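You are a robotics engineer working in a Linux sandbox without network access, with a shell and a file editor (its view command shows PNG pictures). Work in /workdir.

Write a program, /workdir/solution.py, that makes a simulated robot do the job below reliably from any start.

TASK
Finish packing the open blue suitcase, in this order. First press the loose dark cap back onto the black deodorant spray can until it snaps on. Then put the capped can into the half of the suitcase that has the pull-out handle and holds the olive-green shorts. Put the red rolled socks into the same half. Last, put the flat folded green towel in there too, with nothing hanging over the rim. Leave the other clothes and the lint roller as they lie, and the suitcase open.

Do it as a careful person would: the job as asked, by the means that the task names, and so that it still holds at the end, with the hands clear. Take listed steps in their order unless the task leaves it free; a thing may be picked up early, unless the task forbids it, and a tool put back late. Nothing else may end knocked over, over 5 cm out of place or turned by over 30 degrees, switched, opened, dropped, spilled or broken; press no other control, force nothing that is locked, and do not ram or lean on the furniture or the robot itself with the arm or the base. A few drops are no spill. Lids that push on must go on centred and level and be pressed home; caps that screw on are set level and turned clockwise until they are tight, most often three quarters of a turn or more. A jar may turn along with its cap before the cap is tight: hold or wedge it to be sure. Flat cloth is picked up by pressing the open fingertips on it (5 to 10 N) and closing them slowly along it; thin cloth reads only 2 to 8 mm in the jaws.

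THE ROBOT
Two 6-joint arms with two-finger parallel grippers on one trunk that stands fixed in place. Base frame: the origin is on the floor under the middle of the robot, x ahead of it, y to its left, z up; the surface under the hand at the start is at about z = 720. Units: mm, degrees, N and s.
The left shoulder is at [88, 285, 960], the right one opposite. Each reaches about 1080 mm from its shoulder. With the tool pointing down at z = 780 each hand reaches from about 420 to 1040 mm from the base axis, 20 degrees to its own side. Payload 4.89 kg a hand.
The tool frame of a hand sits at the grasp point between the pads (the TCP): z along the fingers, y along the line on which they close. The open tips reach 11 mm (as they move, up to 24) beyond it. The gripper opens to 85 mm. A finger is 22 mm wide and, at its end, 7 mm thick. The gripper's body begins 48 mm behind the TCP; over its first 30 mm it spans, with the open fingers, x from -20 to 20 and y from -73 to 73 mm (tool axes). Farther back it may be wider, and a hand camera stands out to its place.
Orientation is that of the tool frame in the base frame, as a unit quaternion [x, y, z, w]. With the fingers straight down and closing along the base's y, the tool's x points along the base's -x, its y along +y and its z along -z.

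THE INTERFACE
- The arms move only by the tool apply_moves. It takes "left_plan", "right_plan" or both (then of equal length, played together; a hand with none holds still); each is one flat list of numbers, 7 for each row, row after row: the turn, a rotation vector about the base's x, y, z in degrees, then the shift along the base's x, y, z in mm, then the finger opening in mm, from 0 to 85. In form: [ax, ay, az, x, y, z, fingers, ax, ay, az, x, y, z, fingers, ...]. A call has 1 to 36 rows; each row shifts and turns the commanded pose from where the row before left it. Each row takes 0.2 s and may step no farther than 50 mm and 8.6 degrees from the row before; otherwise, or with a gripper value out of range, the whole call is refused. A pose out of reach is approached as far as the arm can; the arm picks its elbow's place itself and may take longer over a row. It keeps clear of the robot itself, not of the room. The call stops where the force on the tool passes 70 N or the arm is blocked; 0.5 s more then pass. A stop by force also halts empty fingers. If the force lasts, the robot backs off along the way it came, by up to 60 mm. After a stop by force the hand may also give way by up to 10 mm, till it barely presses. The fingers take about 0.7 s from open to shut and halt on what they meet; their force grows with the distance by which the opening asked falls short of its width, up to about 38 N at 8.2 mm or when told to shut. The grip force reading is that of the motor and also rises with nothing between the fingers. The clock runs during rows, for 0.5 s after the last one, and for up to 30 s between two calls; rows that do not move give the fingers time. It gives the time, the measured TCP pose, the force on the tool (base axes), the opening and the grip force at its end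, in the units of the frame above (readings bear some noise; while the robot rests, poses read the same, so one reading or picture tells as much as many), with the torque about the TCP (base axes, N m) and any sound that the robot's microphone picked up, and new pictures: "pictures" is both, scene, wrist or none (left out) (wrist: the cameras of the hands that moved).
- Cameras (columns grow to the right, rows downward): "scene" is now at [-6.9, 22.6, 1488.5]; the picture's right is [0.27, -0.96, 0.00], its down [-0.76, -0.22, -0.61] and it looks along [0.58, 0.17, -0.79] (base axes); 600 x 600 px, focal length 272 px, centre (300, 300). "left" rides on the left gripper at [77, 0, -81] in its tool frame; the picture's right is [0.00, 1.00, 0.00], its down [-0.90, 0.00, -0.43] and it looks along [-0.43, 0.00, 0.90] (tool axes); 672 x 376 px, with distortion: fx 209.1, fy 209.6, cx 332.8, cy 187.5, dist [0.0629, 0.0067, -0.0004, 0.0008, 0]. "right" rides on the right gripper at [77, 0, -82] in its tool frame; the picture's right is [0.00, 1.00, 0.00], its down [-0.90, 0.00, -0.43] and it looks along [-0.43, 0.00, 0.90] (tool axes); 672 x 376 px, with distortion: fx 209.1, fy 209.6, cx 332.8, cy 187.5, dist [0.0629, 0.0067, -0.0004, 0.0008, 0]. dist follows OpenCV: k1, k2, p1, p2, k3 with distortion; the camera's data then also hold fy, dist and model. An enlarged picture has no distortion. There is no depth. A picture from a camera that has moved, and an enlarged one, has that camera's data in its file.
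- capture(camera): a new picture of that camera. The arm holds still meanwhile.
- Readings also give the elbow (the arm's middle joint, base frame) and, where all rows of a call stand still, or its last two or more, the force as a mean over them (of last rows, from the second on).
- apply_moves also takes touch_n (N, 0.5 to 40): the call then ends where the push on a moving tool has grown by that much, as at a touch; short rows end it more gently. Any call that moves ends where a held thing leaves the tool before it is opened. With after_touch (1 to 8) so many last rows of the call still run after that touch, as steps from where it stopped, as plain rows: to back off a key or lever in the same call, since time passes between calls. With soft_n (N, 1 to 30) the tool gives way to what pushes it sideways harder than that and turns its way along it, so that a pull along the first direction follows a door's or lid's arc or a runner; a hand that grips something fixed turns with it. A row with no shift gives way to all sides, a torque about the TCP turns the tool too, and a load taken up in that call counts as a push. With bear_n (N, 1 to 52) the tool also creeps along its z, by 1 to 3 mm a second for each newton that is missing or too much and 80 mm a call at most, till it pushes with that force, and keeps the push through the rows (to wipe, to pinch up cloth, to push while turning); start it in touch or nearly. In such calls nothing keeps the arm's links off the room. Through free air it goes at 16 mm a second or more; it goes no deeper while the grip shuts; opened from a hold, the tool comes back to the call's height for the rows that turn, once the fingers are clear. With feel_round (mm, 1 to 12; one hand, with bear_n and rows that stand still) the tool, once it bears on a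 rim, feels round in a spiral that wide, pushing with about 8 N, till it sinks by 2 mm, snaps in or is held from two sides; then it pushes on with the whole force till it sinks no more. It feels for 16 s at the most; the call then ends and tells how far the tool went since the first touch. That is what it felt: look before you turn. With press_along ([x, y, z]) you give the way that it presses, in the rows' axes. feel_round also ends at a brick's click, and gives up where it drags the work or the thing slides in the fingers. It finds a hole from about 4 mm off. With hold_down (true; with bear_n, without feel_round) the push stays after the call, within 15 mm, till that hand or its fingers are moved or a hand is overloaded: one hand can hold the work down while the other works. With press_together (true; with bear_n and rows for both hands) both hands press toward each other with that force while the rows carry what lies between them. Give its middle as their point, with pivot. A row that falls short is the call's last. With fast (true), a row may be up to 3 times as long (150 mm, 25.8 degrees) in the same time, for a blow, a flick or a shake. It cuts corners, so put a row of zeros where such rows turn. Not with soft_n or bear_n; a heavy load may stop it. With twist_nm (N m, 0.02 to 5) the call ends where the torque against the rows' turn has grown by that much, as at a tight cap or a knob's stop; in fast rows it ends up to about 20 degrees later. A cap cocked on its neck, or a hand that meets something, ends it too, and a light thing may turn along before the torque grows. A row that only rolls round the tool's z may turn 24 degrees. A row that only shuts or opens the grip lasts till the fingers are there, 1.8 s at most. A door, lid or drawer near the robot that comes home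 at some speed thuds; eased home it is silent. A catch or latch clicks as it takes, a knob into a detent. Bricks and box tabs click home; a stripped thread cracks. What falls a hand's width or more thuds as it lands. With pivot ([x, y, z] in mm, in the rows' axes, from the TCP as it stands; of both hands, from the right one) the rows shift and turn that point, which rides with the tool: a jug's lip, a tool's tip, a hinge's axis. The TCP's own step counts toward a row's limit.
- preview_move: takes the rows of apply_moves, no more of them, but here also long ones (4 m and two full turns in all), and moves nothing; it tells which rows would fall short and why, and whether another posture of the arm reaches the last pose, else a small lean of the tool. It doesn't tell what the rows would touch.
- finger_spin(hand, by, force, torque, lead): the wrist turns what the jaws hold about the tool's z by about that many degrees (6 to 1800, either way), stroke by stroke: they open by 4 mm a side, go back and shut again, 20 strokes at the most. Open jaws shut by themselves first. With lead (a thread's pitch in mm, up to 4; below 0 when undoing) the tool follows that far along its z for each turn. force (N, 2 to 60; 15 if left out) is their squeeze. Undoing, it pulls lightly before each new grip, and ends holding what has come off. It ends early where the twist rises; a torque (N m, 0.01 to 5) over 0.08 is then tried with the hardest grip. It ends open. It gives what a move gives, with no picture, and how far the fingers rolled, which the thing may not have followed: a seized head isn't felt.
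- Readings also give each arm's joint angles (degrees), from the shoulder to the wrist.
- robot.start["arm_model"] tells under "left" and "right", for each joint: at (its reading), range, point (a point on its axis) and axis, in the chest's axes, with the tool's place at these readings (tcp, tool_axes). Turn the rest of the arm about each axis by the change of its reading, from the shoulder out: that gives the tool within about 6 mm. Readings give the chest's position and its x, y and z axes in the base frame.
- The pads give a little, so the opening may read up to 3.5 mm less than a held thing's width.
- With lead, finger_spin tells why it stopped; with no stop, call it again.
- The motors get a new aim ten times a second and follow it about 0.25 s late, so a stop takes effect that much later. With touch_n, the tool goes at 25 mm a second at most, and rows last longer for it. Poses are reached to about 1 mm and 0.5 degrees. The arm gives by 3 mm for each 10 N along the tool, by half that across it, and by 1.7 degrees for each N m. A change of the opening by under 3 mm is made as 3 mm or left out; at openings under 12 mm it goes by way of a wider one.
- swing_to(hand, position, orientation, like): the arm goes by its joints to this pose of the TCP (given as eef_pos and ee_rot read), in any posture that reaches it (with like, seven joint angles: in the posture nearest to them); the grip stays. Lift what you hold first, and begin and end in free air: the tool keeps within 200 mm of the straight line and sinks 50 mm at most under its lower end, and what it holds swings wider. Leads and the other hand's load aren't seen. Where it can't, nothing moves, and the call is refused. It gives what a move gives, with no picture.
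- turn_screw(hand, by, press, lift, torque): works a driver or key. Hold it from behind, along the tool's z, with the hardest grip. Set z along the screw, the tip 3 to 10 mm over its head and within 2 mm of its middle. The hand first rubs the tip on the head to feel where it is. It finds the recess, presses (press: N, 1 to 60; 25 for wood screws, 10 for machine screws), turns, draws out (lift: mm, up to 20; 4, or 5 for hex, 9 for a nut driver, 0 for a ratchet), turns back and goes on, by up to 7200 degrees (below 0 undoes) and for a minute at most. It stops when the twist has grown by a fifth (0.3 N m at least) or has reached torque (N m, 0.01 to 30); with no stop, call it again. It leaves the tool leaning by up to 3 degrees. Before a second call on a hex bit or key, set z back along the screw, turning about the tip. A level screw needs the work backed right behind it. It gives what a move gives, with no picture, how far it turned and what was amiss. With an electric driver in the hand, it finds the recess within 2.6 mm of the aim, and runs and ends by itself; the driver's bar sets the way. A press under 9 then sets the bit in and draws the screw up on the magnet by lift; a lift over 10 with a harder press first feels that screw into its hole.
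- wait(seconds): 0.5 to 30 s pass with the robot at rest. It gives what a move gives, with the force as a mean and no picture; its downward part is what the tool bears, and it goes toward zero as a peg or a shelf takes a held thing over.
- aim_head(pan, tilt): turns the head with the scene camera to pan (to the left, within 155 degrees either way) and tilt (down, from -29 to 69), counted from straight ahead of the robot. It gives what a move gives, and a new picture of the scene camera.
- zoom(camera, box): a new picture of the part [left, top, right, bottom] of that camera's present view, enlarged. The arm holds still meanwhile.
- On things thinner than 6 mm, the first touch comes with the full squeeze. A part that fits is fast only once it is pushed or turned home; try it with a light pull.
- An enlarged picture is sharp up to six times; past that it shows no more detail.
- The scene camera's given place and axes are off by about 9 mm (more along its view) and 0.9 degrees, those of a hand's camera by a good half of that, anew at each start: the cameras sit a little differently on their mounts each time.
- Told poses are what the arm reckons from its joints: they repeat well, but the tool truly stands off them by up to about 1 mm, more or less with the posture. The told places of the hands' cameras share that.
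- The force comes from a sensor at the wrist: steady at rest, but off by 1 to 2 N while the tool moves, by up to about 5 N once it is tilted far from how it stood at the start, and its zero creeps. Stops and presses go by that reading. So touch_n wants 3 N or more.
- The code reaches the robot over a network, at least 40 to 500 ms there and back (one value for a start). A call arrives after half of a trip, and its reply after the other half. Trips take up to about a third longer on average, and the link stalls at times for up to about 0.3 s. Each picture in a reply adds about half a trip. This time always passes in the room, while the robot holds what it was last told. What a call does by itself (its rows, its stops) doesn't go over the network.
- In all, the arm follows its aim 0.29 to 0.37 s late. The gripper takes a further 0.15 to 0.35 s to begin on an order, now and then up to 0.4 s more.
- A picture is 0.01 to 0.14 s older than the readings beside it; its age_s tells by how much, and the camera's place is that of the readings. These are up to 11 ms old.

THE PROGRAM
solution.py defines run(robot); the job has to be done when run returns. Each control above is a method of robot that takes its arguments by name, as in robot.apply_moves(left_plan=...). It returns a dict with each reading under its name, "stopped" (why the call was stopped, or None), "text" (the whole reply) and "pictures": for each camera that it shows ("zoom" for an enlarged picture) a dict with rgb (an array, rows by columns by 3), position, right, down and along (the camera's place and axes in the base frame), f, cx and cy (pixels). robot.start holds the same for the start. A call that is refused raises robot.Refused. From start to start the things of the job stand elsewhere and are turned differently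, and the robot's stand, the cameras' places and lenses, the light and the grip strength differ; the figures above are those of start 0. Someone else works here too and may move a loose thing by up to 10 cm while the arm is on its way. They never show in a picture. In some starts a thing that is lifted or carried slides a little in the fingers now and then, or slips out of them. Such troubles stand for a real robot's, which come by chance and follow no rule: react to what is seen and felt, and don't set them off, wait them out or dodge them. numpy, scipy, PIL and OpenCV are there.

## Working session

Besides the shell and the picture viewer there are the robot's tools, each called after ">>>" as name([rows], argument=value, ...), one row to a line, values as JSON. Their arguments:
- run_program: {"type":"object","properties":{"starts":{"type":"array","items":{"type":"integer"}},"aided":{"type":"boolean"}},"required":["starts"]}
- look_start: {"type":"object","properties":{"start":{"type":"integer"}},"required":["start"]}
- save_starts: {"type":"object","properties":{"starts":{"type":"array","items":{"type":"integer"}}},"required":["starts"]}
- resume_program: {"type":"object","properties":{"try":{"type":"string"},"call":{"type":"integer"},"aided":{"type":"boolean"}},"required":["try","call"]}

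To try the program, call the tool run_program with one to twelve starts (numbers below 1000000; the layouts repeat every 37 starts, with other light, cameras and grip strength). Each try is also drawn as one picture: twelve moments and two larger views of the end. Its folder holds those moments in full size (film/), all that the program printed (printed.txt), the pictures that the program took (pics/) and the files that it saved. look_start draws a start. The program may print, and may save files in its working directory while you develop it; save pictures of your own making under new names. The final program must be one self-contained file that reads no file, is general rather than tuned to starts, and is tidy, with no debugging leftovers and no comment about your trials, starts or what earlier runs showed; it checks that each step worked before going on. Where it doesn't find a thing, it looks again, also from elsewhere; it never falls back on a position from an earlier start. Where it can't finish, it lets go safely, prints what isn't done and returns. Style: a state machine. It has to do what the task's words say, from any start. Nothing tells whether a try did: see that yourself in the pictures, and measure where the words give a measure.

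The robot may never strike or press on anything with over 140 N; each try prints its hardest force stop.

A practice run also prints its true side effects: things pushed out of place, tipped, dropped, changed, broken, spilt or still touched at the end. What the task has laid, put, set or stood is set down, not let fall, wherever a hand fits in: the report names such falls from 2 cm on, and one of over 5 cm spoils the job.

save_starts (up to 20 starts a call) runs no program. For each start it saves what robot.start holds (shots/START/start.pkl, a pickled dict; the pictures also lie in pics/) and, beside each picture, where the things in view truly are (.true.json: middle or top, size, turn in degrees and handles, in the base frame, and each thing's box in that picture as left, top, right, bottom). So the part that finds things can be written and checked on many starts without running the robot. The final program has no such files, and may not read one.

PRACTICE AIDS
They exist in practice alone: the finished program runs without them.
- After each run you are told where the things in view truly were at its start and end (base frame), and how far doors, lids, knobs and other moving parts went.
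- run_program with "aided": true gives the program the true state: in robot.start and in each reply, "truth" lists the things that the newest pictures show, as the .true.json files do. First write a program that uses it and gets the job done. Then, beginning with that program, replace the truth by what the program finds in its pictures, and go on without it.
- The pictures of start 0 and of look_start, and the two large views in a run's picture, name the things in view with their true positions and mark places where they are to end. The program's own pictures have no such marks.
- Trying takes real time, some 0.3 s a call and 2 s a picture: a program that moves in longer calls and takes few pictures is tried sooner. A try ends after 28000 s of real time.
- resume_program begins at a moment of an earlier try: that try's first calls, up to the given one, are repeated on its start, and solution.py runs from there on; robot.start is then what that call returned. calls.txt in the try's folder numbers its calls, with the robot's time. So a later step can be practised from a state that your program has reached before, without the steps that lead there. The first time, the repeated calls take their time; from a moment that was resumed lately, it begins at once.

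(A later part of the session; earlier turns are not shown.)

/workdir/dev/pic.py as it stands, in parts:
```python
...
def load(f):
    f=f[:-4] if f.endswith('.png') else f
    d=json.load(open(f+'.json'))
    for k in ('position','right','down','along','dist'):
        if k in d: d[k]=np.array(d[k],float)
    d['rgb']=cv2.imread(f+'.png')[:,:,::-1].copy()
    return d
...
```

```bash
cd /workdir; ls; ls runs src dev; cat src/a_head.py; cat src/b_arm.py; cat src/c_room.py
```

```text
dev
pics
runs
shots
solution.py
src
start0
tmp
tools_a.py
tools_b.py
dev:
e1.py
e2.py
e3.py
e4.py
e5.py
e6.py
lib0.py
mont.py
pic.py
t_kin.py

runs:
003_start0
004_start0
005_start0
006_start0
007_start0
008_start0
009_start0
009_start12
009_start13
009_start28
009_start36

src:
a_head.py
b_arm.py
c_room.py
"""Cap the deodorant can, then pack the can, the socks and the towel into the suitcase.

Lengths are in mm, angles in degrees, forces in N; places are in the robot's base frame.
"""
import math
from dataclasses import dataclass, field

import cv2
import numpy as np
from scipy import ndimage, optimize
from scipy.spatial.transform import Rotation

# Sizes of the things of the job.
TABLE_Z = 720.0
RADIUS = 24.0                   # of the can and of its cap
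CAP_HEIGHT = 43.0
BODY_HEIGHT = 124.0             # the cap's seat on the can
COLLAR_HEIGHT = 141.0           # the metal ring round the nozzle
COLLAR_RADIUS = 16.0
BARE_HEIGHT = 154.0
CAPPED_HEIGHT = BODY_HEIGHT + CAP_HEIGHT
SOCKS_RADIUS = 28.0
SOCKS_LENGTH = 76.0
TOWEL_SIZE = (300.0, 210.0)
TOWEL_THICKNESS = 9.0
HALF_SIZE = np.array([540.0, 394.0])    # one half of the suitcase, over its rim
CORNER_RADIUS = 60.0
WALL = 14.0
RIM_Z = TABLE_Z + 120.0
LINING_Z = TABLE_Z + 26.0

# The robot's build.
SHOULDER_Z = 960.0
UPPER_ARM, FOREARM = 425.0, 392.0
WRIST_SIDE, WRIST_AHEAD, WRIST_TO_TCP = 134.0, 100.0, 242.0
OPEN = 85.0

UP = np.array([0.0, 0.0, 1.0])


# ---------------------------------------------------------------- geometry

def unit(v):
    return np.asarray(v, float) / np.linalg.norm(v)


def heading(degrees):
    """Level unit vector with this azimuth."""
    return np.array([math.cos(math.radians(degrees)), math.sin(math.radians(degrees)), 0.0])


def azimuth(v):
    return math.degrees(math.atan2(v[1], v[0]))


def at_height(p, z):
    return np.array([p[0], p[1], z], float)


def apart(p, q):
    """Level distance between two places."""
    return math.hypot(p[0] - q[0], p[1] - q[1])


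def turned(axis, degrees):
    return Rotation.from_rotvec(unit(axis) * degrees, degrees=True).as_matrix()


def tool_axes(camera_side, tilt=0.0):
    """Tool pointing down with its camera toward this azimuth, its tip then swung that way by tilt."""
    x = heading(camera_side)
    y = np.cross(-UP, x)
    return turned(y, tilt) @ np.column_stack([x, y, -UP])


def tip_reach(opening):
    """How far the fingertips stand beyond the TCP."""
    return 24.0 - 13.0 * (opening / OPEN) ** 2


# ---------------------------------------------------------------- the arms

class Slipped(Exception):
    """What a hand held has left its fingers."""


class Failed(Exception):
    """A step did not work out; the message says why."""


class Arm:
    """One arm: its reach, its motions and its latest readings."""

    def __init__(self, link, name):
        self.link, self.name = link, name
        self.side = 1.0 if name == "left" else -1.0
        self.base = np.array([60.0, 420.0 * self.side, SHOULDER_Z])
        self.opening = OPEN
        self.holding = None
        self.camera_shift = np.zeros(3)
        self.rest = (np.array([430.0, 640.0 * self.side, 1100.0]), tool_axes(180.0))

    def reading(self, key):
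        return self.link.readings[f"{self.name}_{key}"]

    @property
    def place(self):
        return np.array(self.reading("eef_pos"), float)

    @property
    def axes(self):
        return Rotation.from_quat(self.reading("ee_rot")).as_matrix()

    @property
    def width(self):
        return float(self.reading("gripper_width"))

    def _wrist(self, place, pointing):
        """The wrist's centre, the arm plane's outward and sideways directions, and the wrist's axis."""
        centre = place - WRIST_TO_TCP * pointing
        distance = max(apart(centre, self.base), WRIST_SIDE)
        outward = heading(azimuth(centre - self.base) + self.side * math.degrees(math.asin(WRIST_SIDE / distance)))
        sideways = np.cross(UP, outward)
        return centre, outward, sideways, np.cross(pointing, sideways)

    def _roll(self, place, axes):
        """The last joint's angle at a pose."""
        zero = -unit(self._wrist(place, axes[:, 2])[3])
        return math.degrees(math.atan2(np.cross(zero, axes[:, 0]) @ axes[:, 2], zero @ axes[:, 0]))

    def ease(self, place, axes):
        """How far a pose lies inside the arm's reach, roughly in mm; below 0 it lies outside."""
        centre, outward, _, axis = self._wrist(place, axes[:, 2])
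        arm = centre - WRIST_AHEAD * unit(axis) - self.base
        stretch = math.hypot(arm @ outward, arm[2])
        return min(UPPER_ARM + FOREARM - 3.0 - stretch, stretch - 150.0, apart(centre, self.base) - 215.0,
                   3.0 * (170.0 - abs(self._roll(place, axes))), 200.0 * (np.linalg.norm(axis) - 0.35))

    def shape(self, place, axes, opening):
        """Balls (centres, radii) that cover the hand, its camera and the wrist at a pose."""
        half, tip = opening / 2.0, tip_reach(opening)
        finger = [(x, half + 4.0, tip - z, 5.0) for x in (-6.0, 6.0) for z in (5.0, 17.0, 29.0)]
        finger += [(0.0, half + 11.0, tip - 42.0, 14.0), (0.0, 0.75 * half + 22.0, tip - 62.0, 20.0),
                   (0.0, 0.25 * half + 42.0, -76.0, 20.0), (0.0, 20.0, -70.0, 20.0)]
        balls = np.array([(x, s * y, z, r) for x, y, z, r in finger for s in (-1.0, 1.0)]
                         + [(0.0, 0.0, -112.0, 42.0), (0.0, 0.0, -160.0, 46.0), (0.0, 0.0, -WRIST_TO_TCP, 62.0),
                            (82.0, 0.0, -93.0, 26.0), (55.0, 0.0, -110.0, 14.0)])
        centre, _, sideways, axis = self._wrist(place, axes[:, 2])
        inner = centre - WRIST_AHEAD * unit(axis)
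        joints = [inner, inner + self.side * 127.0 * sideways]
        return np.vstack([place + balls[:, :3] @ axes.T, joints]), np.append(balls[:, 3], [62.0, 62.0])

    def _between(self, start, end, share):
        """The pose part way between two others, the last joint turning within its range."""
        (p0, a0), (p1, a1) = start, end
        place, pointing = p0 + share * (p1 - p0), unit(a0[:, 2] + share * (a1[:, 2] - a0[:, 2]))
        roll = (1.0 - share) * self._roll(p0, a0) + share * self._roll(p1, a1)
        x = turned(pointing, roll) @ -unit(self._wrist(place, pointing)[3])
        return place, np.column_stack([x, np.cross(pointing, x), pointing])

    def _leg(self, start, end, step):
        """Rows from one pose to another."""
        turn = Rotation.from_matrix(end[1] @ start[1].T).as_rotvec(degrees=True)
        if np.linalg.norm(turn) < 30.0 and abs(self._roll(*start) - self._roll(*end)) < 180.0:
            count = max(1, math.ceil(np.linalg.norm(end[0] - start[0]) / step), math.ceil(np.linalg.norm(turn) / 7.0))
            return [[*(turn / count), *((end[0] - start[0]) / count), self.opening]] * count
        count = max(4, math.ceil(np.linalg.norm(end[0] - start[0]) / step))
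        while True:
            poses = [self._between(start, end, share) for share in np.linspace(0.0, 1.0, count + 1)]
            rows = [[*Rotation.from_matrix(b[1] @ a[1].T).as_rotvec(degrees=True), *(b[0] - a[0]), self.opening]
                    for a, b in zip(poses, poses[1:])]
            if max(np.linalg.norm(row[:3]) for row in rows) <= 8.0:
                return rows
            count += 2

    def _play(self, rows, **options):
        """Runs rows, in as many calls as they need, and tells why they stopped early, if they did."""
        for first in range(0, len(rows), 36):
            plan = [float(v) for row in rows[first:first + 36] for v in row]
            stopped = self.link.call("apply_moves", **{f"{self.name}_plan": plan}, **options)["stopped"]
            if self.holding and ("left the tool" in (stopped or "") or self.width < self.holding[1]):
                name, self.holding = self.holding[0], None
                raise Slipped(f"the {name} slipped out of the fingers")
            if stopped:
                return stopped
        return None

    def _rows(self, poses, step):
        rows, last = [], (self.place, self.axes)
        for place, axes in poses:
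            pose = (np.array(place, float), last[1] if axes is None else axes)
            rows += self._leg(last, pose, step)
            last = pose
        return rows

    def follow(self, poses, step=45.0):
        """Goes through poses (place, axes or None) in free air."""
        stopped = self._play(self._rows(poses, step))
        if stopped and np.linalg.norm(self.place - poses[-1][0]) > 10.0:
            raise Failed(f"the {self.name} arm was stopped on its way ({stopped})")

    def go(self, place, axes=None, step=45.0):
        self.follow([(place, axes)], step)

    def settle(self, place, axes):
        """Goes to a pose and takes up what is left of the way."""
        self.go(place, axes, 25.0)
        if np.linalg.norm(self.place - place) > 1.2:
            self.go(place, axes, 25.0)

    def feel_to(self, place, force, step=5.0):
        """Moves slowly toward a place; tells whether it touched something first."""
        return self._play(self._rows([(place, None)], step), touch_n=force) is not None

    def bear(self, force, rows, openings=()):
        """Pushes along the tool with this force, standing still or while the fingers shut."""
        plan = [[0.0] * 6 + [self.opening]] * rows + [[0.0] * 6 + [width] for width in openings]
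        self.opening = plan[-1][-1]
        self._play(plan, bear_n=force)

    def fingers(self, opening):
        """Opens or shuts the fingers and waits till they rest."""
        self.opening = float(opening)
        self._play([[0.0] * 6 + [self.opening]])
        if abs(self.width - opening) > 2.0 and self.reading("grasp_force") < 15.0:
            self.link.call("wait", seconds=0.8)

    def let_go(self, opening):
        self.holding = None
        self.fingers(opening)

    def travel(self, place, axes, height=None, step=45.0):
        """Goes to a pose by a way that keeps at least this high, above all that stands on the table."""
        height = TABLE_Z + 235.0 if height is None else height
        start, poses = self.place, []
        if apart(start, place) > 25.0 or Rotation.from_matrix(axes @ self.axes.T).magnitude() > 0.2:
            if start[2] < height - 5.0:
                poses.append((at_height(start, height), None))
            if place[2] < height - 5.0:
                poses.append((at_height(place, height), axes))
        self.follow(poses + [(place, axes)], step)

    def park(self):
        self.opening = OPEN if self.place[2] > RIM_Z + 60.0 else self.opening
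        if np.linalg.norm(self.place - self.rest[0]) > 5.0:
            self.travel(*self.rest)


class Link:
    """Passes calls on to the robot and keeps its latest readings and what it has heard."""

    def __init__(self, robot):
        self.robot = robot
        self.readings = dict(robot.start)
        self.heard = []

    def call(self, control, **arguments):
        reply = getattr(self.robot, control)(**arguments)
        self.readings.update(reply)
        self.heard += [line for line in reply["text"].splitlines() if line.startswith("heard")]
        return reply


# ---------------------------------------------------------------- the room

@dataclass
class Half:
    """One half of the open suitcase."""
    centre: np.ndarray
    yaw: float                  # of its long side, pointing away from the robot
    hinge: float = -1.0         # the side on which the other half lies: +1 left, -1 right

    def point(self, along, across, z=RIM_Z):
        return at_height(self.centre + along * heading(self.yaw) + across * heading(self.yaw + 90.0), z)

    def local(self, points):
        offset = np.asarray(points, float)[..., :2] - self.centre[:2]
        return offset @ np.column_stack([heading(self.yaw)[:2], heading(self.yaw + 90.0)[:2]])

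    def outside(self, points):
        """Level distance of points from the rim's outer edge, below 0 within it."""
        q = np.abs(self.local(points)) - (HALF_SIZE / 2.0 - CORNER_RADIUS)
        return np.linalg.norm(np.maximum(q, 0.0), axis=-1) + np.minimum(q.max(axis=-1), 0.0) - CORNER_RADIUS

    def other(self):
        return Half(self.point(0.0, self.hinge * (HALF_SIZE[1] + 12.0)), self.yaw, -self.hinge)

    def holds(self, point):
        return self.outside(point) < -WALL


def prism_distance(level, above):
    """Distance from an upright solid, given the level distance from its side and the height over its top."""
    return np.where(level > 0.0, np.hypot(level, np.maximum(above, 0.0)), np.maximum(level, above))


def clearance(balls, half, posts=()):
    """The least gap between balls and the suitcase's walls or upright posts (place, radius, top)."""
    centres, radii = balls
    gaps = [np.where(radii > 15.0, centres[:, 2] - TABLE_Z - 45.0, np.inf)]
    for part in (half, half.other()):
        gaps.append(prism_distance(np.abs(part.outside(centres) + WALL / 2.0) - WALL / 2.0, centres[:, 2] - RIM_Z))
    along, across = half.local(centres).T
    grip = np.maximum(np.abs(along) - 105.0, np.abs(across + half.hinge * (HALF_SIZE[1] / 2.0 + 12.0)) - 16.0)
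    gaps.append(prism_distance(grip, centres[:, 2] - RIM_Z))
    for place, radius, top in posts:
        gaps.append(prism_distance(np.linalg.norm(centres[:, :2] - place[:2], axis=1) - radius, centres[:, 2] - top))
    return float((np.min(gaps, axis=0) - radii).min())
```

```bash
cd /workdir; cat dev/lib0.py dev/e6.py dev/pic.py dev/mont.py dev/t_kin.py
```

```text
import math, time, pickle
import numpy as np, cv2
from scipy.spatial.transform import Rotation as Rot

def down(yaw=0.0, lean=None):
    R = Rot.from_euler('z', yaw, degrees=True) * Rot.from_quat([0, 1, 0, 0])
    if lean is not None:
        R = Rot.from_rotvec(np.array(lean, float), degrees=True) * R
    return R

class H:
    def __init__(s, robot):
        s.r = robot; s.last = robot.start
        s.grip = {h: min(85., robot.start[h + '_gripper_width']) for h in ('left', 'right')}
    def pos(s, h): return np.array(s.last[h + '_eef_pos'], float)
    def rot(s, h): return Rot.from_quat(s.last[h + '_ee_rot'])
    def rows(s, h, p, R, g, step=45., turn=8.):
        dp = np.array(p, float) - s.pos(h); dr = (R * s.rot(h).inv()).as_rotvec(degrees=True)
        n = max(1, math.ceil(np.linalg.norm(dp) / step), math.ceil(np.linalg.norm(dr) / turn))
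        return [list(dr / n) + list(dp / n) + [g]] * n
    def go(s, h, p, R=None, g=None, step=45., turn=8., **kw):
        R = s.rot(h) if R is None else R
        g = s.grip[h] if g is None else g
        s.grip[h] = g
        rows = s.rows(h, p, R, g, step, turn)
        while rows:
            s.last = s.r.apply_moves(**{h + '_plan': [float(v) for r in rows[:36] for v in r]}, **kw)
            rows = rows[36:]
            if s.last['stopped']: print('STOP', s.last['stopped']); break
        print('go', h, np.round(p, 1), '->', s.pos(h), 'rot err', round(np.degrees((R * s.rot(h).inv()).magnitude()), 2), 'J', s.last[h + '_joint angles'], 'F', s.last[h + '_contact_force'], 'w', s.last[h + '_gripper_width'], 't', s.last['t'])
        return s.last
    def preview(s, h, p, R):
        rows = s.rows(h, p, R, 85., 1000, 30)
        return s.r.preview_move(**{h + '_plan': [float(v) for r in rows for v in r]})
    def zoom_at(s, cam, pic, p, half):
        d = np.array(p) - pic['position']; z = d @ pic['along']
        u = pic['cx'] + pic['f'] * (d @ pic['right']) / z; v = pic['cy'] + pic['f'] * (d @ pic['down']) / z
        return s.r.zoom(camera=cam, box=[int(u - half), int(v - half), int(u + half), int(v + half)])
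    def fingers(s, h, g, n=1, **kw):
        s.grip[h] = g
        s.last = s.r.apply_moves(**{h + '_plan': [0, 0, 0, 0, 0, 0, g] * n}, **kw)
        print('fingers', h, g, '->', s.last[h + '_gripper_width'], s.last[h + '_grasp_force'], s.pos(h), s.last[h + '_contact_force'], s.last['stopped'])
        return s.last
    def still(s, h, n, **kw):
        s.last = s.r.apply_moves(**{h + '_plan': [0, 0, 0, 0, 0, 0, s.grip[h]] * n}, **kw)
        print('still', h, kw, s.pos(h), s.last[h + '_contact_force'], s.last[h + '_moment'], s.last[h + '_gripper_width'], s.last['stopped'], s.last['t'])
        s.extra()
        return s.last
    def extra(s):
        for l in s.last['text'].split('\n'):
            if not l.startswith(('left_', 'right_', 'chest', 'head pan', 't:', 'right joints', 'left joints')): print('   >>', l)
    def truth(s, r, *names):
        T = {t['name']: t for t in r.get('truth', [])}
        for n in names:
            if n in T: print('   TRUE', {k: v for k, v in T[n].items() if k != 'box'})
        return T

def aim(phi, theta):
    """tool pointing towards azimuth phi, theta from straight down; the camera is on the phi side"""
    return Rot.from_euler('z', phi - 180, degrees=True) * Rot.from_euler('y', theta, degrees=True) * Rot.from_quat([0, 1, 0, 0])

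def path(h, hand, pts, step=15., **kw):
    rows = []; p = h.pos(hand); R0 = h.rot(hand)
    for q, R in pts:
        q = np.array(q, float); R = R0 if R is None else R
        dr = (R * R0.inv()).as_rotvec(degrees=True)
        n = max(1, math.ceil(np.linalg.norm(q - p) / step), math.ceil(np.linalg.norm(dr) / 6))
        rows += [list(dr / n) + list((q - p) / n) + [h.grip[hand]]] * n
        p = q; R0 = R
    while rows:
        h.last = h.r.apply_moves(**{hand + '_plan': [float(v) for r in rows[:36] for v in r]}, **(kw if len(rows) <= 36 else {}))
        rows = rows[36:]
        if h.last['stopped']: print('STOP', h.last['stopped']); break
    print('path', hand, p, '->', h.pos(hand), h.last[hand + '_joint angles'], h.last[hand + '_contact_force'], h.last[hand + '_gripper_width'], h.last['t'])
    return h.last

def pinch(h, p, R, w=60, f=7):
    p = np.array([p[0], p[1], 730.])
    r = h.go('left', p + [0, 0, 120], R, g=w)
    r = h.go('left', p + [0, 0, 30], R, g=w)
    r = h.go('left', p + [0, 0, 0], R, step=3, touch_n=4)
    rows = [0, 0, 0, 0, 0, 0, w] * 4
    for g in np.linspace(w - 4, 0, w // 4): rows += [0, 0, 0, 0, 0, 0, float(g)]
    rows += [0, 0, 0, 0, 0, 0, 0] * 3
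    h.last = r = h.r.apply_moves(left_plan=rows, bear_n=f, pictures='wrist'); h.grip['left'] = 0
    print(h.pos('left'), r['left_gripper_width'], r['left_grasp_force'], r['left_contact_force']); h.truth(r, 'folded towel')
def run(robot):
    h = H(robot)
    T = {t['name']: t for t in robot.start['truth']}
    V = {242: 1, 281: 2, 229: 3, 283: 4, 244: 5}[int(T['deodorant can']['centre'][0])]
    print('VARIANT', V)
    sc = robot.start['pictures']['scene']
    h.go('right', [400, -620, 1050], down(0))
    far = aim(290, 25) * Rot.from_euler('z', 110, degrees=True)
    if V == 1: pinch(h, [350, 760], down(0), 56)
    if V == 2: pinch(h, [350, 782], down(0, [-9, 0, 0]), 56, 9)
    if V == 3: pinch(h, [350, 650], down(0), 56)
    if V == 4: pinch(h, [264, 650], down(-90), 28)
    if V == 5: pinch(h, [280, 765], down(-45), 48)
    p = h.pos('left')
    r = path(h, 'left', [([p[0] + 20, p[1] - 25, 850], None), ([420, 620, 1150], None)], 25, pictures='wrist'); h.truth(r, 'folded towel'); h.extra()
    if V in (1, 2):
        r = path(h, 'left', [([560, 250, 1180], None), ([560, -260, 1160], far)], 40, pictures='both'); h.truth(r, 'folded towel'); h.extra()
        h.zoom_at('scene', sc, [560, -130, 880], 100)
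        r = path(h, 'left', [([560, -270, 1030], None), ([560, -240, 985], None), ([560, -130, 890], down(0)), ([560, -25, 785], down(0))], 15, pictures='wrist'); h.truth(r, 'folded towel'); h.extra()
    if V == 3:
        r = path(h, 'left', [([560, 250, 1100], None), ([560, -150, 1050], None)], 40, pictures='both'); h.truth(r, 'folded towel'); h.extra()
        h.zoom_at('scene', sc, [560, -130, 880], 100)
        r = path(h, 'left', [([560, -150, 785], None)], 15, pictures='wrist'); h.truth(r, 'folded towel'); h.extra()
    if V == 4:
        r = path(h, 'left', [([600, 250, 1100], None), ([660, -130, 1080], None)], 40, pictures='both'); h.truth(r, 'folded towel'); h.extra()
        h.zoom_at('scene', sc, [560, -130, 880], 100)
        r = path(h, 'left', [([660, -130, 950], None), ([630, -130, 915], None), ([460, -130, 785], None)], 15, pictures='wrist'); h.truth(r, 'folded towel'); h.extra()
    if V == 5:
        r = path(h, 'left', [([560, 250, 1200], None), ([640, -230, 1200], aim(290, 25) * Rot.from_euler('z', 155, degrees=True))], 40, pictures='both'); h.truth(r, 'folded towel'); h.extra()
        h.zoom_at('scene', sc, [560, -130, 880], 100)
        r = path(h, 'left', [([650, -250, 1070], None), ([630, -220, 1020], None), ([550, -120, 900], down(-45)), ([470, -25, 785], None)], 15, pictures='wrist'); h.truth(r, 'folded towel'); h.extra()
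    h.fingers('left', 45)
    r = path(h, 'left', [(h.pos('left') + [0, 0, 170], None), ([500, 400, 1050], None)], 45, pictures='both'); h.truth(r, 'folded towel'); h.extra()
    h.zoom_at('scene', sc, [560, -130, 780], 100)
import json,cv2,numpy as np
def load(f):
    f=f[:-4] if f.endswith('.png') else f
    d=json.load(open(f+'.json'))
    for k in ('position','right','down','along','dist'):
        if k in d: d[k]=np.array(d[k],float)
    d['rgb']=cv2.imread(f+'.png')[:,:,::-1].copy()
    return d
def project(pic,P):
    d=np.asarray(P,float)-pic['position']; z=d@pic['along']; x=d@pic['right']/z; y=d@pic['down']/z
    if 'dist' in pic:
        k1,k2,p1,p2,k3=pic['dist']; r=x*x+y*y; g=1+r*(k1+r*(k2+r*k3))
        x,y=x*g+2*p1*x*y+p2*(r+2*x*x),y*g+p1*(r+2*y*y)+2*p2*x*y
    return np.stack([pic['cx']+pic['f']*x,pic['cy']+pic.get('fy',pic['f'])*y],-1)
def top(pic,x0,x1,y0,y1,z,res=1.,grid=50,gamma=1.):
    xs=np.arange(x1,x0,-res); ys=np.arange(y1,y0,-res)
    P=np.stack(np.broadcast_arrays(xs[:,None],ys[None],z),-1)
    uv=project(pic,P).astype(np.float32)
    im=cv2.remap(pic['rgb'],uv[...,0]-.5,uv[...,1]-.5,cv2.INTER_LINEAR)[:,:,::-1].copy()
    im=(255*(im/255.)**gamma).astype(np.uint8)
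    if grid:
        for x in range(int(np.ceil(x0/grid)*grid),int(x1),grid):
            r=int((x1-x)/res); cv2.putText(im,str(x),(0,r+4),0,.35,(0,255,255))
            for y in range(int(np.ceil(y0/grid)*grid),int(y1),grid):
                c=int((y1-y)/res); cv2.circle(im,(c,r),1,(0,255,255),-1)
        for y in range(int(np.ceil(y0/grid)*grid),int(y1),grid): cv2.putText(im,str(y),(int((y1-y)/res)-10,10),0,.35,(0,255,255))
    return im
import sys,cv2,numpy as np
def mont(files,out,cols=2,w=672,label=True):
    ims=[]
    for f in files:
        im=cv2.imread(f) if isinstance(f,str) else f
        im=cv2.resize(im,(w,int(im.shape[0]*w/im.shape[1])),interpolation=cv2.INTER_AREA if im.shape[1]>w else cv2.INTER_CUBIC)
        if label and isinstance(f,str): cv2.putText(im,f.split('/')[-1],(4,14),0,0.45,(0,255,255),1)
        ims.append(im)
    rows=[]
    for k in range(0,len(ims),cols):
        r=ims[k:k+cols]; hh=max(i.shape[0] for i in r)
        r=[np.pad(i,((0,hh-i.shape[0]),(0,0),(0,0))) for i in r]
        r=np.hstack(r); rows.append(np.pad(r,((0,0),(0,cols*w-r.shape[1]),(0,0))))
    cv2.imwrite(out,np.vstack(rows))
if __name__=='__main__':
    mont(sys.argv[3:],'/workdir/tmp/m.png',int(sys.argv[1]),int(sys.argv[2]))
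import sys,pickle,json
exec(''.join(open(f'/workdir/src/{n}.py').read() for n in ('a_head','b_arm','c_room')))
class R: start=pickle.load(open('/workdir/shots/0/start.pkl','rb'))
L=Link(R); l,r=Arm(L,'left'),Arm(L,'right')
print(tool_axes(180).round(2), tool_axes(210,65).round(2))
print(l._roll(l.place,l.axes), r._roll(r.place,r.axes), r._roll(np.array([243,137,805.]),tool_axes(210,65)), r._roll(np.array([350,110,751.]),tool_axes(90)))
print(r.ease(np.array([329.3,186.8,971.5]),tool_axes(210,65)),l.ease(np.array([275,650,745.]),tool_axes(90)),l.ease(np.array([660,-130,1080.]),tool_axes(90)))
for s in range(37):
    T={t['name']:t for t in json.load(open(f'/workdir/shots/{s}/pics/000_scene.true.json'))['things']}
    can=np.array(T['deodorant can']['centre']); c=np.array(T['suitcase']['centre'])
    half=Half(np.array([c[0]-1.5,c[1]-13,0]),0.); cap=np.array([c[0]-161.3,c[1]+244,745])
    best=max((min(clearance(r.shape(cap,tool_axes(a),64),half,[(can,24,844),(can,16,874)]),r.ease(cap,tool_axes(a))),a) for a in range(0,360,10))
    out=[]
    for arm in (l,r):
        p=at_height(can,805)
        b=max((min(2*clearance(arm.shape(p,tool_axes(a,65),85),half),arm.ease(p,tool_axes(a,65)),arm.ease(p+170*UP,tool_axes(a,65))),a) for a in range(0,360,10))
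        q=half.point(180,-10,770)
        e=max((min(3*clearance(arm.shape(q,tool_axes(a,-25),70),half),arm.ease(q,tool_axes(a,-25)),arm.ease(q+130*UP,tool_axes(a,-25))),a) for a in (90,270))
        out.append((round(b[0]),b[1],round(e[0]),e[1]))
    print(s,round(apart(can,cap)),'cap',round(best[0]),best[1],out)
```

View /workdir/start0/pics/000_scene.png

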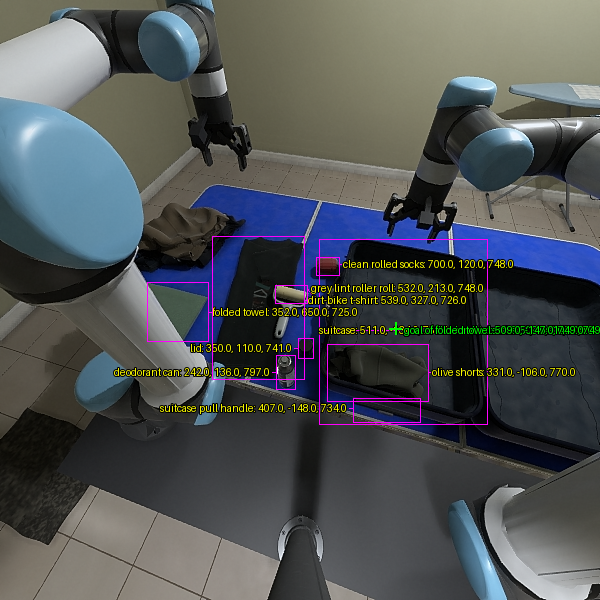

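```bash
cd /workdir; cat shots/0/pics/000_scene.true.json | head -80; ls runs/006_start0/pics | head -50; cat runs/006_start0/calls.txt | cut -c1-200 | head -60; python3 -c "
import pickle
s=pickle.load(open('shots/0/start.pkl','rb'))
print(s.keys()); print({k:(v if k!='rgb' else v.shape) for k,v in s['pictures']['left'].items()}); print({k:(v if k!='rgb' else v.shape) for k,v in s['pictures']['scene'].items()})"
```

```text
{"time_s": 0.0, "things": [{"name": "deodorant can", "centre": [242.0, 136.0, 797.0], "size": [48.0, 48.0, 154.0], "yaw": -142.0, "tilt": 0, "foot_top_z": [720.0, 874.0], "box": [276, 355, 295, 389]}, {"name": "suitcase", "centre": [511.0, -134.0, 780.0], "size": [426.0, 557.0, 120.0], "yaw": -90.0, "tilt": 0, "foot_top_z": [720.0, 840.0], "box": [319, 239, 487, 424]}, {"name": "clean rolled socks", "centre": [700.0, 120.0, 748.0], "corners": [[735.0, 94.0, 745.0], [717.0, 160.0, 745.0], [665.0, 146.0, 751.0], [683.0, 80.0, 751.0]], "top_z": 775.0, "box": [316, 257, 339, 275]}, {"name": "folded towel", "centre": [352.0, 650.0, 725.0], "corners": [[453.0, 503.0, 723.0], [457.0, 801.0, 723.0], [246.0, 798.0, 723.0], [244.0, 498.0, 723.0]], "top_z": 731.0, "own_corners": [[457.0, 801.0, 723.0], [449.0, 799.0, 729.0], [450.0, 501.0, 728.0], [453.0, 503.0, 723.0]], "lies_open": 0.53, "box": [147, 282, 208, 341]}, {"name": "baggage label", "centre": [528.0, 67.0, 816.0], "corners": [[568.0, 69.0, 798.0], [568.0, 69.0, 798.0], [497.0, 66.0, 794.0], [497.0, 66.0, 794.0]], "top_z": 836.0, "own_corners": [[497.0, 66.0, 794.0], [568.0, 69.0, 798.0], [537.0, 67.0, 829.0], [514.0, 67.0, 835.0]], "lies_open": 0.24}, {"name": "suitcase pull handle", "centre": [407.0, -148.0, 734.0], "handles": [[235.0, -147.0, 734.0]], "moves": "slides", "axis": [-1.0, 0.0, 0.0],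 "now": 0.0, "shut_open": [0.0, 400.0], "box": [353, 398, 420, 422]}, {"name": "olive shorts", "centre": [331.0, -106.0, 770.0], "corners": [[388.0, -233.0, 767.0], [373.0, 26.0, 747.0], [261.0, 22.0, 775.0], [253.0, -226.0, 753.0]], "top_z": 816.0, "own_corners": [[258.0, 11.0, 792.0], [258.0, -207.0, 756.0], [416.0, -184.0, 747.0], [373.0, 26.0, 747.0]], "lies_open": 0.27, "neck": [374.0, -105.0, 747.0], "box": [327, 344, 428, 401]}, {"name": "back left castor", "centre": [802.0, 11.0, 754.0], "moves": "turns", "axis": [1.0, 0.0, 0.0], "pivot": [786.0, 13.0, 754.0], "now": 2.2, "shut_open": [0.0, 360.0]}, {"name": "back left wheel", "centre": [822.0, 1.0, 754.0], "moves": "turns", "axis": [0.0, -0.04, 1.0], "pivot": [822.0, 1.0, 754.0], "now": -0.0, "shut_open": [0.0, 360.0]}, {"name": "lid", "centre": [350.0, 110.0, 741.0], "size": [48.0, 48.0, 43.0], "yaw": -90.0, "tilt": 0, "foot_top_z": [720.0, 763.0], "box": [298, 338, 313, 358]}, {"name": "dirt-bike t-shirt", "centre": [539.0, 327.0, 726.0], "corners": [[815.0, 246.0, 730.0], [772.0, 493.0, 731.0], [204.0, 366.0, 733.0], [235.0, 174.0, 734.0]], "top_z": 741.0, "own_corners": [[229.0, 272.0, 731.0], [228.0, 269.0, 727.0], [728.0, 295.0, 725.0], [708.0, 422.0, 732.0]], "lies_open": 0.51, "neck": [808.0, 373.0, 722.0], "box": [212, 236, 304, 379]}, {"name": "grey lint roller roll", "centre": [532.0, 213.0, 748.0], "moves": "turns", "axis": [0.07, -0.99, -0.13], "pivot": [532.0, 213.0, 748.0], "now": -0.7, "shut_open": [0.0, 360.0], "box": [275, 285, 307, 303]}]}023_right.json
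023_right.png
023_scene.json
023_scene.png
028_right.json
028_right.png
028_scene.json
028_scene.png
029_right.json
029_right.png
029_scene.json
029_scene.png
030_right.json
030_right.png
031_right.json
031_right.png
031_scene.json
031_scene.png
032_right.json
032_right.png
032_scene.json
032_scene.png
034_right.json
034_right.png
034_scene.json
034_scene.png
035_right.json
035_right.png
036_right.json
036_right.png
036_scene.json
036_scene.png
038_left.json
038_left.png
038_scene.json
038_scene.png
039_left.json
039_left.png
040_left.json
040_left.png
041_left.json
041_left.png
043_left.json
043_left.png
044_left.json
044_left.png
048_left.json
048_left.png
048_scene.json
048_scene.png
1 1.7 s apply_moves
2 4.8 s apply_moves
3 6.1 s apply_moves
4 9.9 s apply_moves
5 11.9 s apply_moves
6 14.1 s apply_moves
7 15.9 s apply_moves
8 16.9 s apply_moves
9 16.9 s zoom
10 20.1 s apply_moves
11 20.3 s zoom
12 22.6 s apply_moves
13 24.9 s apply_moves
14 27.3 s apply_moves
15 29.6 s apply_moves
16 31.1 s apply_moves
17 32.9 s apply_moves
18 34.4 s apply_moves
19 38.7 s apply_moves
20 40.0 s apply_moves
21 42.0 s apply_moves
22 43.8 s apply_moves
23 45.9 s apply_moves
24 51.1 s apply_moves
25 53.1 s apply_moves
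26 55.6 s apply_moves
27 57.0 s apply_moves
28 58.7 s apply_moves
29 61.9 s apply_moves
30 65.1 s apply_moves
31 66.5 s apply_moves
32 69.6 s apply_moves
33 71.2 s apply_moves
34 72.1 s apply_moves
35 74.0 s apply_moves
36 76.2 s apply_moves
37 77.7 s apply_moves
38 80.5 s apply_moves
39 81.9 s apply_moves
40 83.4 s apply_moves
41 87.6 s apply_moves
42 87.8 s zoom
dict_keys(['stopped', 'text', 't', 'left_eef_pos', 'left_ee_rot', 'left_contact_force', 'left_moment', 'left_gripper_width', 'left_grasp_force', 'left_joint angles', 'left_elbow', 'right_eef_pos', 'right_ee_rot', 'right_contact_force', 'right_moment', 'right_gripper_width', 'right_grasp_force', 'right_joint angles', 'right_elbow', 'chest position', 'chest axes', 'head pan, tilt', 'pictures', 'arm_model'])
{'position': array([ 513.3,  392.4, 1238.4]), 'right': array([ 2.1e-03,  1.0e+00, -1.0e-04]), 'down': array([ 0.9031, -0.0019,  0.4294]), 'along': array([ 0.4294, -0.001 , -0.9031]), 'f': 209.1, 'cx': 332.8, 'cy': 187.5, 'fy': 209.6, 'dist': array([ 0.0629,  0.0067, -0.0004,  0.0008,  0.    ]), 'model': 'radial', 'age_s': 0.028, 'rgb': (376, 672, 3)}
{'position': array([  -6.9,   22.6, 1488.5]), 'right': array([ 0.2744, -0.9616,  0.    ]), 'down': array([-0.7643, -0.2181, -0.6068]), 'along': array([ 0.5835,  0.1665, -0.7948]), 'f': 271.6, 'cx': 300.0, 'cy': 300.0, 'age_s': 0.04, 'rgb': (600, 600, 3)}
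```

```bash
cd /workdir; cut -c1-330 runs/004_start0/printed.txt | head -70; cat dev/e2.py | head -60
```

```text
go left [ 520  480 1000] -> [520.  480.8 999.6] rot err 0.26 J [-24.4, -2.8, 0.0, 114.1, 111.3, 89.9, -24.5] F [0.1, -0.4, 0.3] w 85.1 t 1.7
go right [350. 110. 950.] -> [349.6 110.4 950.3] rot err 0.46 J [48.7, 18.8, 0.0, 96.9, 115.4, 90.3, 138.9] F [0.3, 0.2, -0.7] w 70.3 t 4.8
go right [350. 110. 830.] -> [350.1 110.1 830.3] rot err 0.36 J [48.4, 27.8, 0.0, 104.4, 132.4, 89.8, 138.1] F [-1.1, 0.3, 0.3] w 64.2 t 6.1
go right [350. 110. 752.] -> [350.  110.1 751.1] rot err 0.3 J [48.4, 36.0, 0.0, 106.5, 142.6, 89.8, 138.7] F [-0.6, 0.7, -0.2] w 63.8 t 9.9
fingers right 44 -> 47.9 18.1 [350.  110.1 751.4] [-0.6, 0.7, -0.3] None
   TRUE {'name': 'lid', 'centre': [350.0, 110.0, 741.0], 'size': [48.0, 48.0, 43.0], 'yaw': -90.0, 'tilt': 0, 'foot_top_z': [720.0, 763.0]}
go right [350. 110. 925.] -> [350.1 109.6 925.7] rot err 0.11 J [48.4, 20.1, 0.0, 99.1, 119.4, 89.8, 138.6] F [-0.2, 0.0, -0.5] w 47.9 t 14.1
   TRUE {'name': 'lid', 'centre': [350.0, 109.0, 916.0], 'size': [48.0, 48.0, 43.0], 'yaw': -90.0, 'tilt': 0, 'foot_top_z': [894.0, 937.0]}
go right [242. 136. 915.] -> [241.9 136.2 914.8] rot err 0.11 J [58.6, 18.6, 0.0, 103.2, 121.9, 89.9, 148.8] F [0.2, -0.1, 0.1] w 47.9 t 15.9
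   TRUE {'name': 'lid', 'centre': [242.0, 136.0, 905.0], 'size': [48.0, 48.0, 43.0], 'yaw': -90.0, 'tilt': 0, 'foot_top_z': [883.0, 926.0]}
   TRUE {'name': 'deodorant can', 'centre': [242.0, 136.0, 797.0], 'size': [48.0, 48.0, 154.0], 'yaw': -142.0, 'tilt': 0, 'foot_top_z': [720.0, 874.0]}
go right [242. 136. 915.] -> [242.2 136.2 914.8] rot err 0.0 J [58.6, 18.6, 0.0, 103.1, 121.9, 89.9, 148.8] F [-0.1, 0.0, -0.1] w 47.9 t 16.9
STOP stopped in row 13 (right hand): the force on the tool changed by as much as was asked; the commanded pose now lies on the row's line, as far along as the tool got
go right [242. 136. 850.] -> [242.4 136.  875.4] rot err 0.11 J [58.6, 21.7, 0.0, 105.6, 127.5, 89.9, 148.8] F [-0.6, 0.5, 1.2] w 47.9 t 20.1
   TRUE {'name': 'lid', 'centre': [242.0, 136.0, 865.0], 'size': [48.0, 48.0, 43.0], 'yaw': -90.0, 'tilt': 0, 'foot_top_z': [844.0, 887.0]}
   TRUE {'name': 'deodorant can', 'centre': [242.0, 136.0, 797.0], 'size': [48.0, 48.0, 154.0], 'yaw': -142.0, 'tilt': 0, 'foot_top_z': [720.0, 874.0]}
   >> stopped in row 13 (right hand): the force on the tool changed by as much as was asked; the commanded pose now lies on the row's line, as far along as the tool got
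still right {'bear_n': 10, 'pictures': 'wrist'} [242.5 136.4 875.2] [-1.2, -0.4, 9.4] [-0.09, -0.04, 0.01] 47.9 None 22.6
   TRUE {'name': 'lid', 'centre': [242.0, 136.0, 865.0], 'size': [48.0, 48.0, 43.0], 'yaw': -90.0, 'tilt': 0, 'foot_top_z': [844.0, 887.0]}
   TRUE {'name': 'deodorant can', 'centre': [242.0, 136.0, 797.0], 'size': [48.0, 48.0, 154.0], 'yaw': -142.0, 'tilt': 0, 'foot_top_z': [720.0, 874.0]}
still right {'bear_n': 20, 'pictures': 'wrist'} [242.4 136.9 865.2] [-1.1, 0.0, 12.6] [-0.02, -0.09, 0.02] 47.9 None 24.9
   TRUE {'name': 'lid', 'centre': [242.0, 136.0, 865.0], 'size': [48.0, 48.0, 43.0], 'yaw': -90.0, 'tilt': 0, 'foot_top_z': [844.0, 887.0]}
   TRUE {'name': 'deodorant can', 'centre': [242.0, 136.0, 797.0], 'size': [48.0, 48.0, 154.0], 'yaw': -142.0, 'tilt': 0, 'foot_top_z': [720.0, 874.0]}
still right {'bear_n': 30, 'pictures': 'wrist'} [242.6 137.9 860.9] [-3.9, -4.0, 30.4] [-0.14, 0.18, 0.01] 47.9 None 27.3
   >> heard: snap
   TRUE {'name': 'lid', 'centre': [243.0, 137.0, 864.0], 'size': [48.0, 48.0, 43.0], 'yaw': -90.0, 'tilt': 0, 'foot_top_z': [842.0, 886.0]}
   TRUE {'name': 'deodorant can', 'centre': [242.0, 137.0, 797.0], 'size': [48.0, 48.0, 154.0], 'yaw': -142.0, 'tilt': 0, 'foot_top_z': [720.0, 874.0]}
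fingers right 70 -> 69.9 0.0 [242.5 137.9 862.5] [-0.1, 0.4, -0.1] None
go right [242. 136. 960.] -> [241.6 134.3 945.4] rot err 0.36 J [58.6, 16.3, 0.0, 101.1, 117.5, 90.0, 148.8] F [-0.3, 0.5, 0.2] w 69.9 t 31.1
   TRUE {'name': 'lid', 'centre': [243.0, 137.0, 865.0], 'size': [48.0, 48.0, 43.0], 'yaw': -90.0, 'tilt': 0, 'foot_top_z': [844.0, 887.0]}
   TRUE {'name': 'deodorant can', 'centre': [243.0, 137.0, 797.0], 'size': [48.0, 48.0, 154.0], 'yaw': -142.0, 'tilt': 0, 'foot_top_z': [720.0, 874.0]}
def run(robot):
    h = H(robot)
    T = {t['name']: t for t in robot.start['truth']}
    can = np.array(T['deodorant can']['centre']); lid = np.array(T['lid']['centre'])
    sc = robot.start['pictures']['scene']
    h.go('left', [520, 480, 1000], down(0))
    h.go('right', [lid[0], lid[1], 950], down(-90), g=70, pictures='wrist')
    h.go('right', [lid[0], lid[1], 830], down(-90), g=64, pictures='wrist')
    h.go('right', [lid[0], lid[1], 752], down(-90), g=64, step=20, touch_n=5, pictures='both')
    r = h.fingers('right', 44, pictures='wrist'); h.truth(r, 'lid')
    r = h.go('right', [lid[0], lid[1], 925], step=25, pictures='both'); h.truth(r, 'lid'); h.extra()
    r = h.go('right', [can[0], can[1], 915], step=25, pictures='both'); h.truth(r, 'lid', 'deodorant can')
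    r = h.go('right', [can[0], can[1], 915], step=25)
    h.zoom_at('scene', sc, can + [0, 0, 60], 50)
    r = h.go('right', [can[0], can[1], 850], step=4, touch_n=4, pictures='both'); h.truth(r, 'lid', 'deodorant can'); h.extra()
    h.zoom_at('scene', sc, can + [0, 0, 60], 50)
    for f in (10, 20, 30, 40, 50):
        r = h.still('right', 8, bear_n=f, pictures='wrist'); h.truth(r, 'lid', 'deodorant can')
        if 'click' in r['text'] or 'snap' in r['text']: break
    h.fingers('right', 70)
    r = h.go('right', [can[0], can[1], 960], pictures='both'); h.truth(r, 'lid', 'deodorant can')
    h.zoom_at('scene', sc, can + [0, 0, 60], 50)
```

```bash
cd /workdir; python3 dev/mont.py 3 560 $(ls runs/004_start0/pics/*.png | head -12); ls runs/004_start0/pics/*.png
```

```text
runs/004_start0/pics/000_left.png
runs/004_start0/pics/000_right.png
runs/004_start0/pics/000_scene.png
runs/004_start0/pics/002_right.png
runs/004_start0/pics/003_right.png
runs/004_start0/pics/005_right.png
runs/004_start0/pics/005_scene.png
runs/004_start0/pics/006_right.png
runs/004_start0/pics/007_right.png
runs/004_start0/pics/007_scene.png
runs/004_start0/pics/008_right.png
runs/004_start0/pics/008_scene.png
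runs/004_start0/pics/010_zoom.png
runs/004_start0/pics/011_right.png
runs/004_start0/pics/011_scene.png
runs/004_start0/pics/012_zoom.png
runs/004_start0/pics/013_right.png
runs/004_start0/pics/014_right.png
runs/004_start0/pics/015_right.png
runs/004_start0/pics/018_right.png
runs/004_start0/pics/018_scene.png
runs/004_start0/pics/019_zoom.png
```

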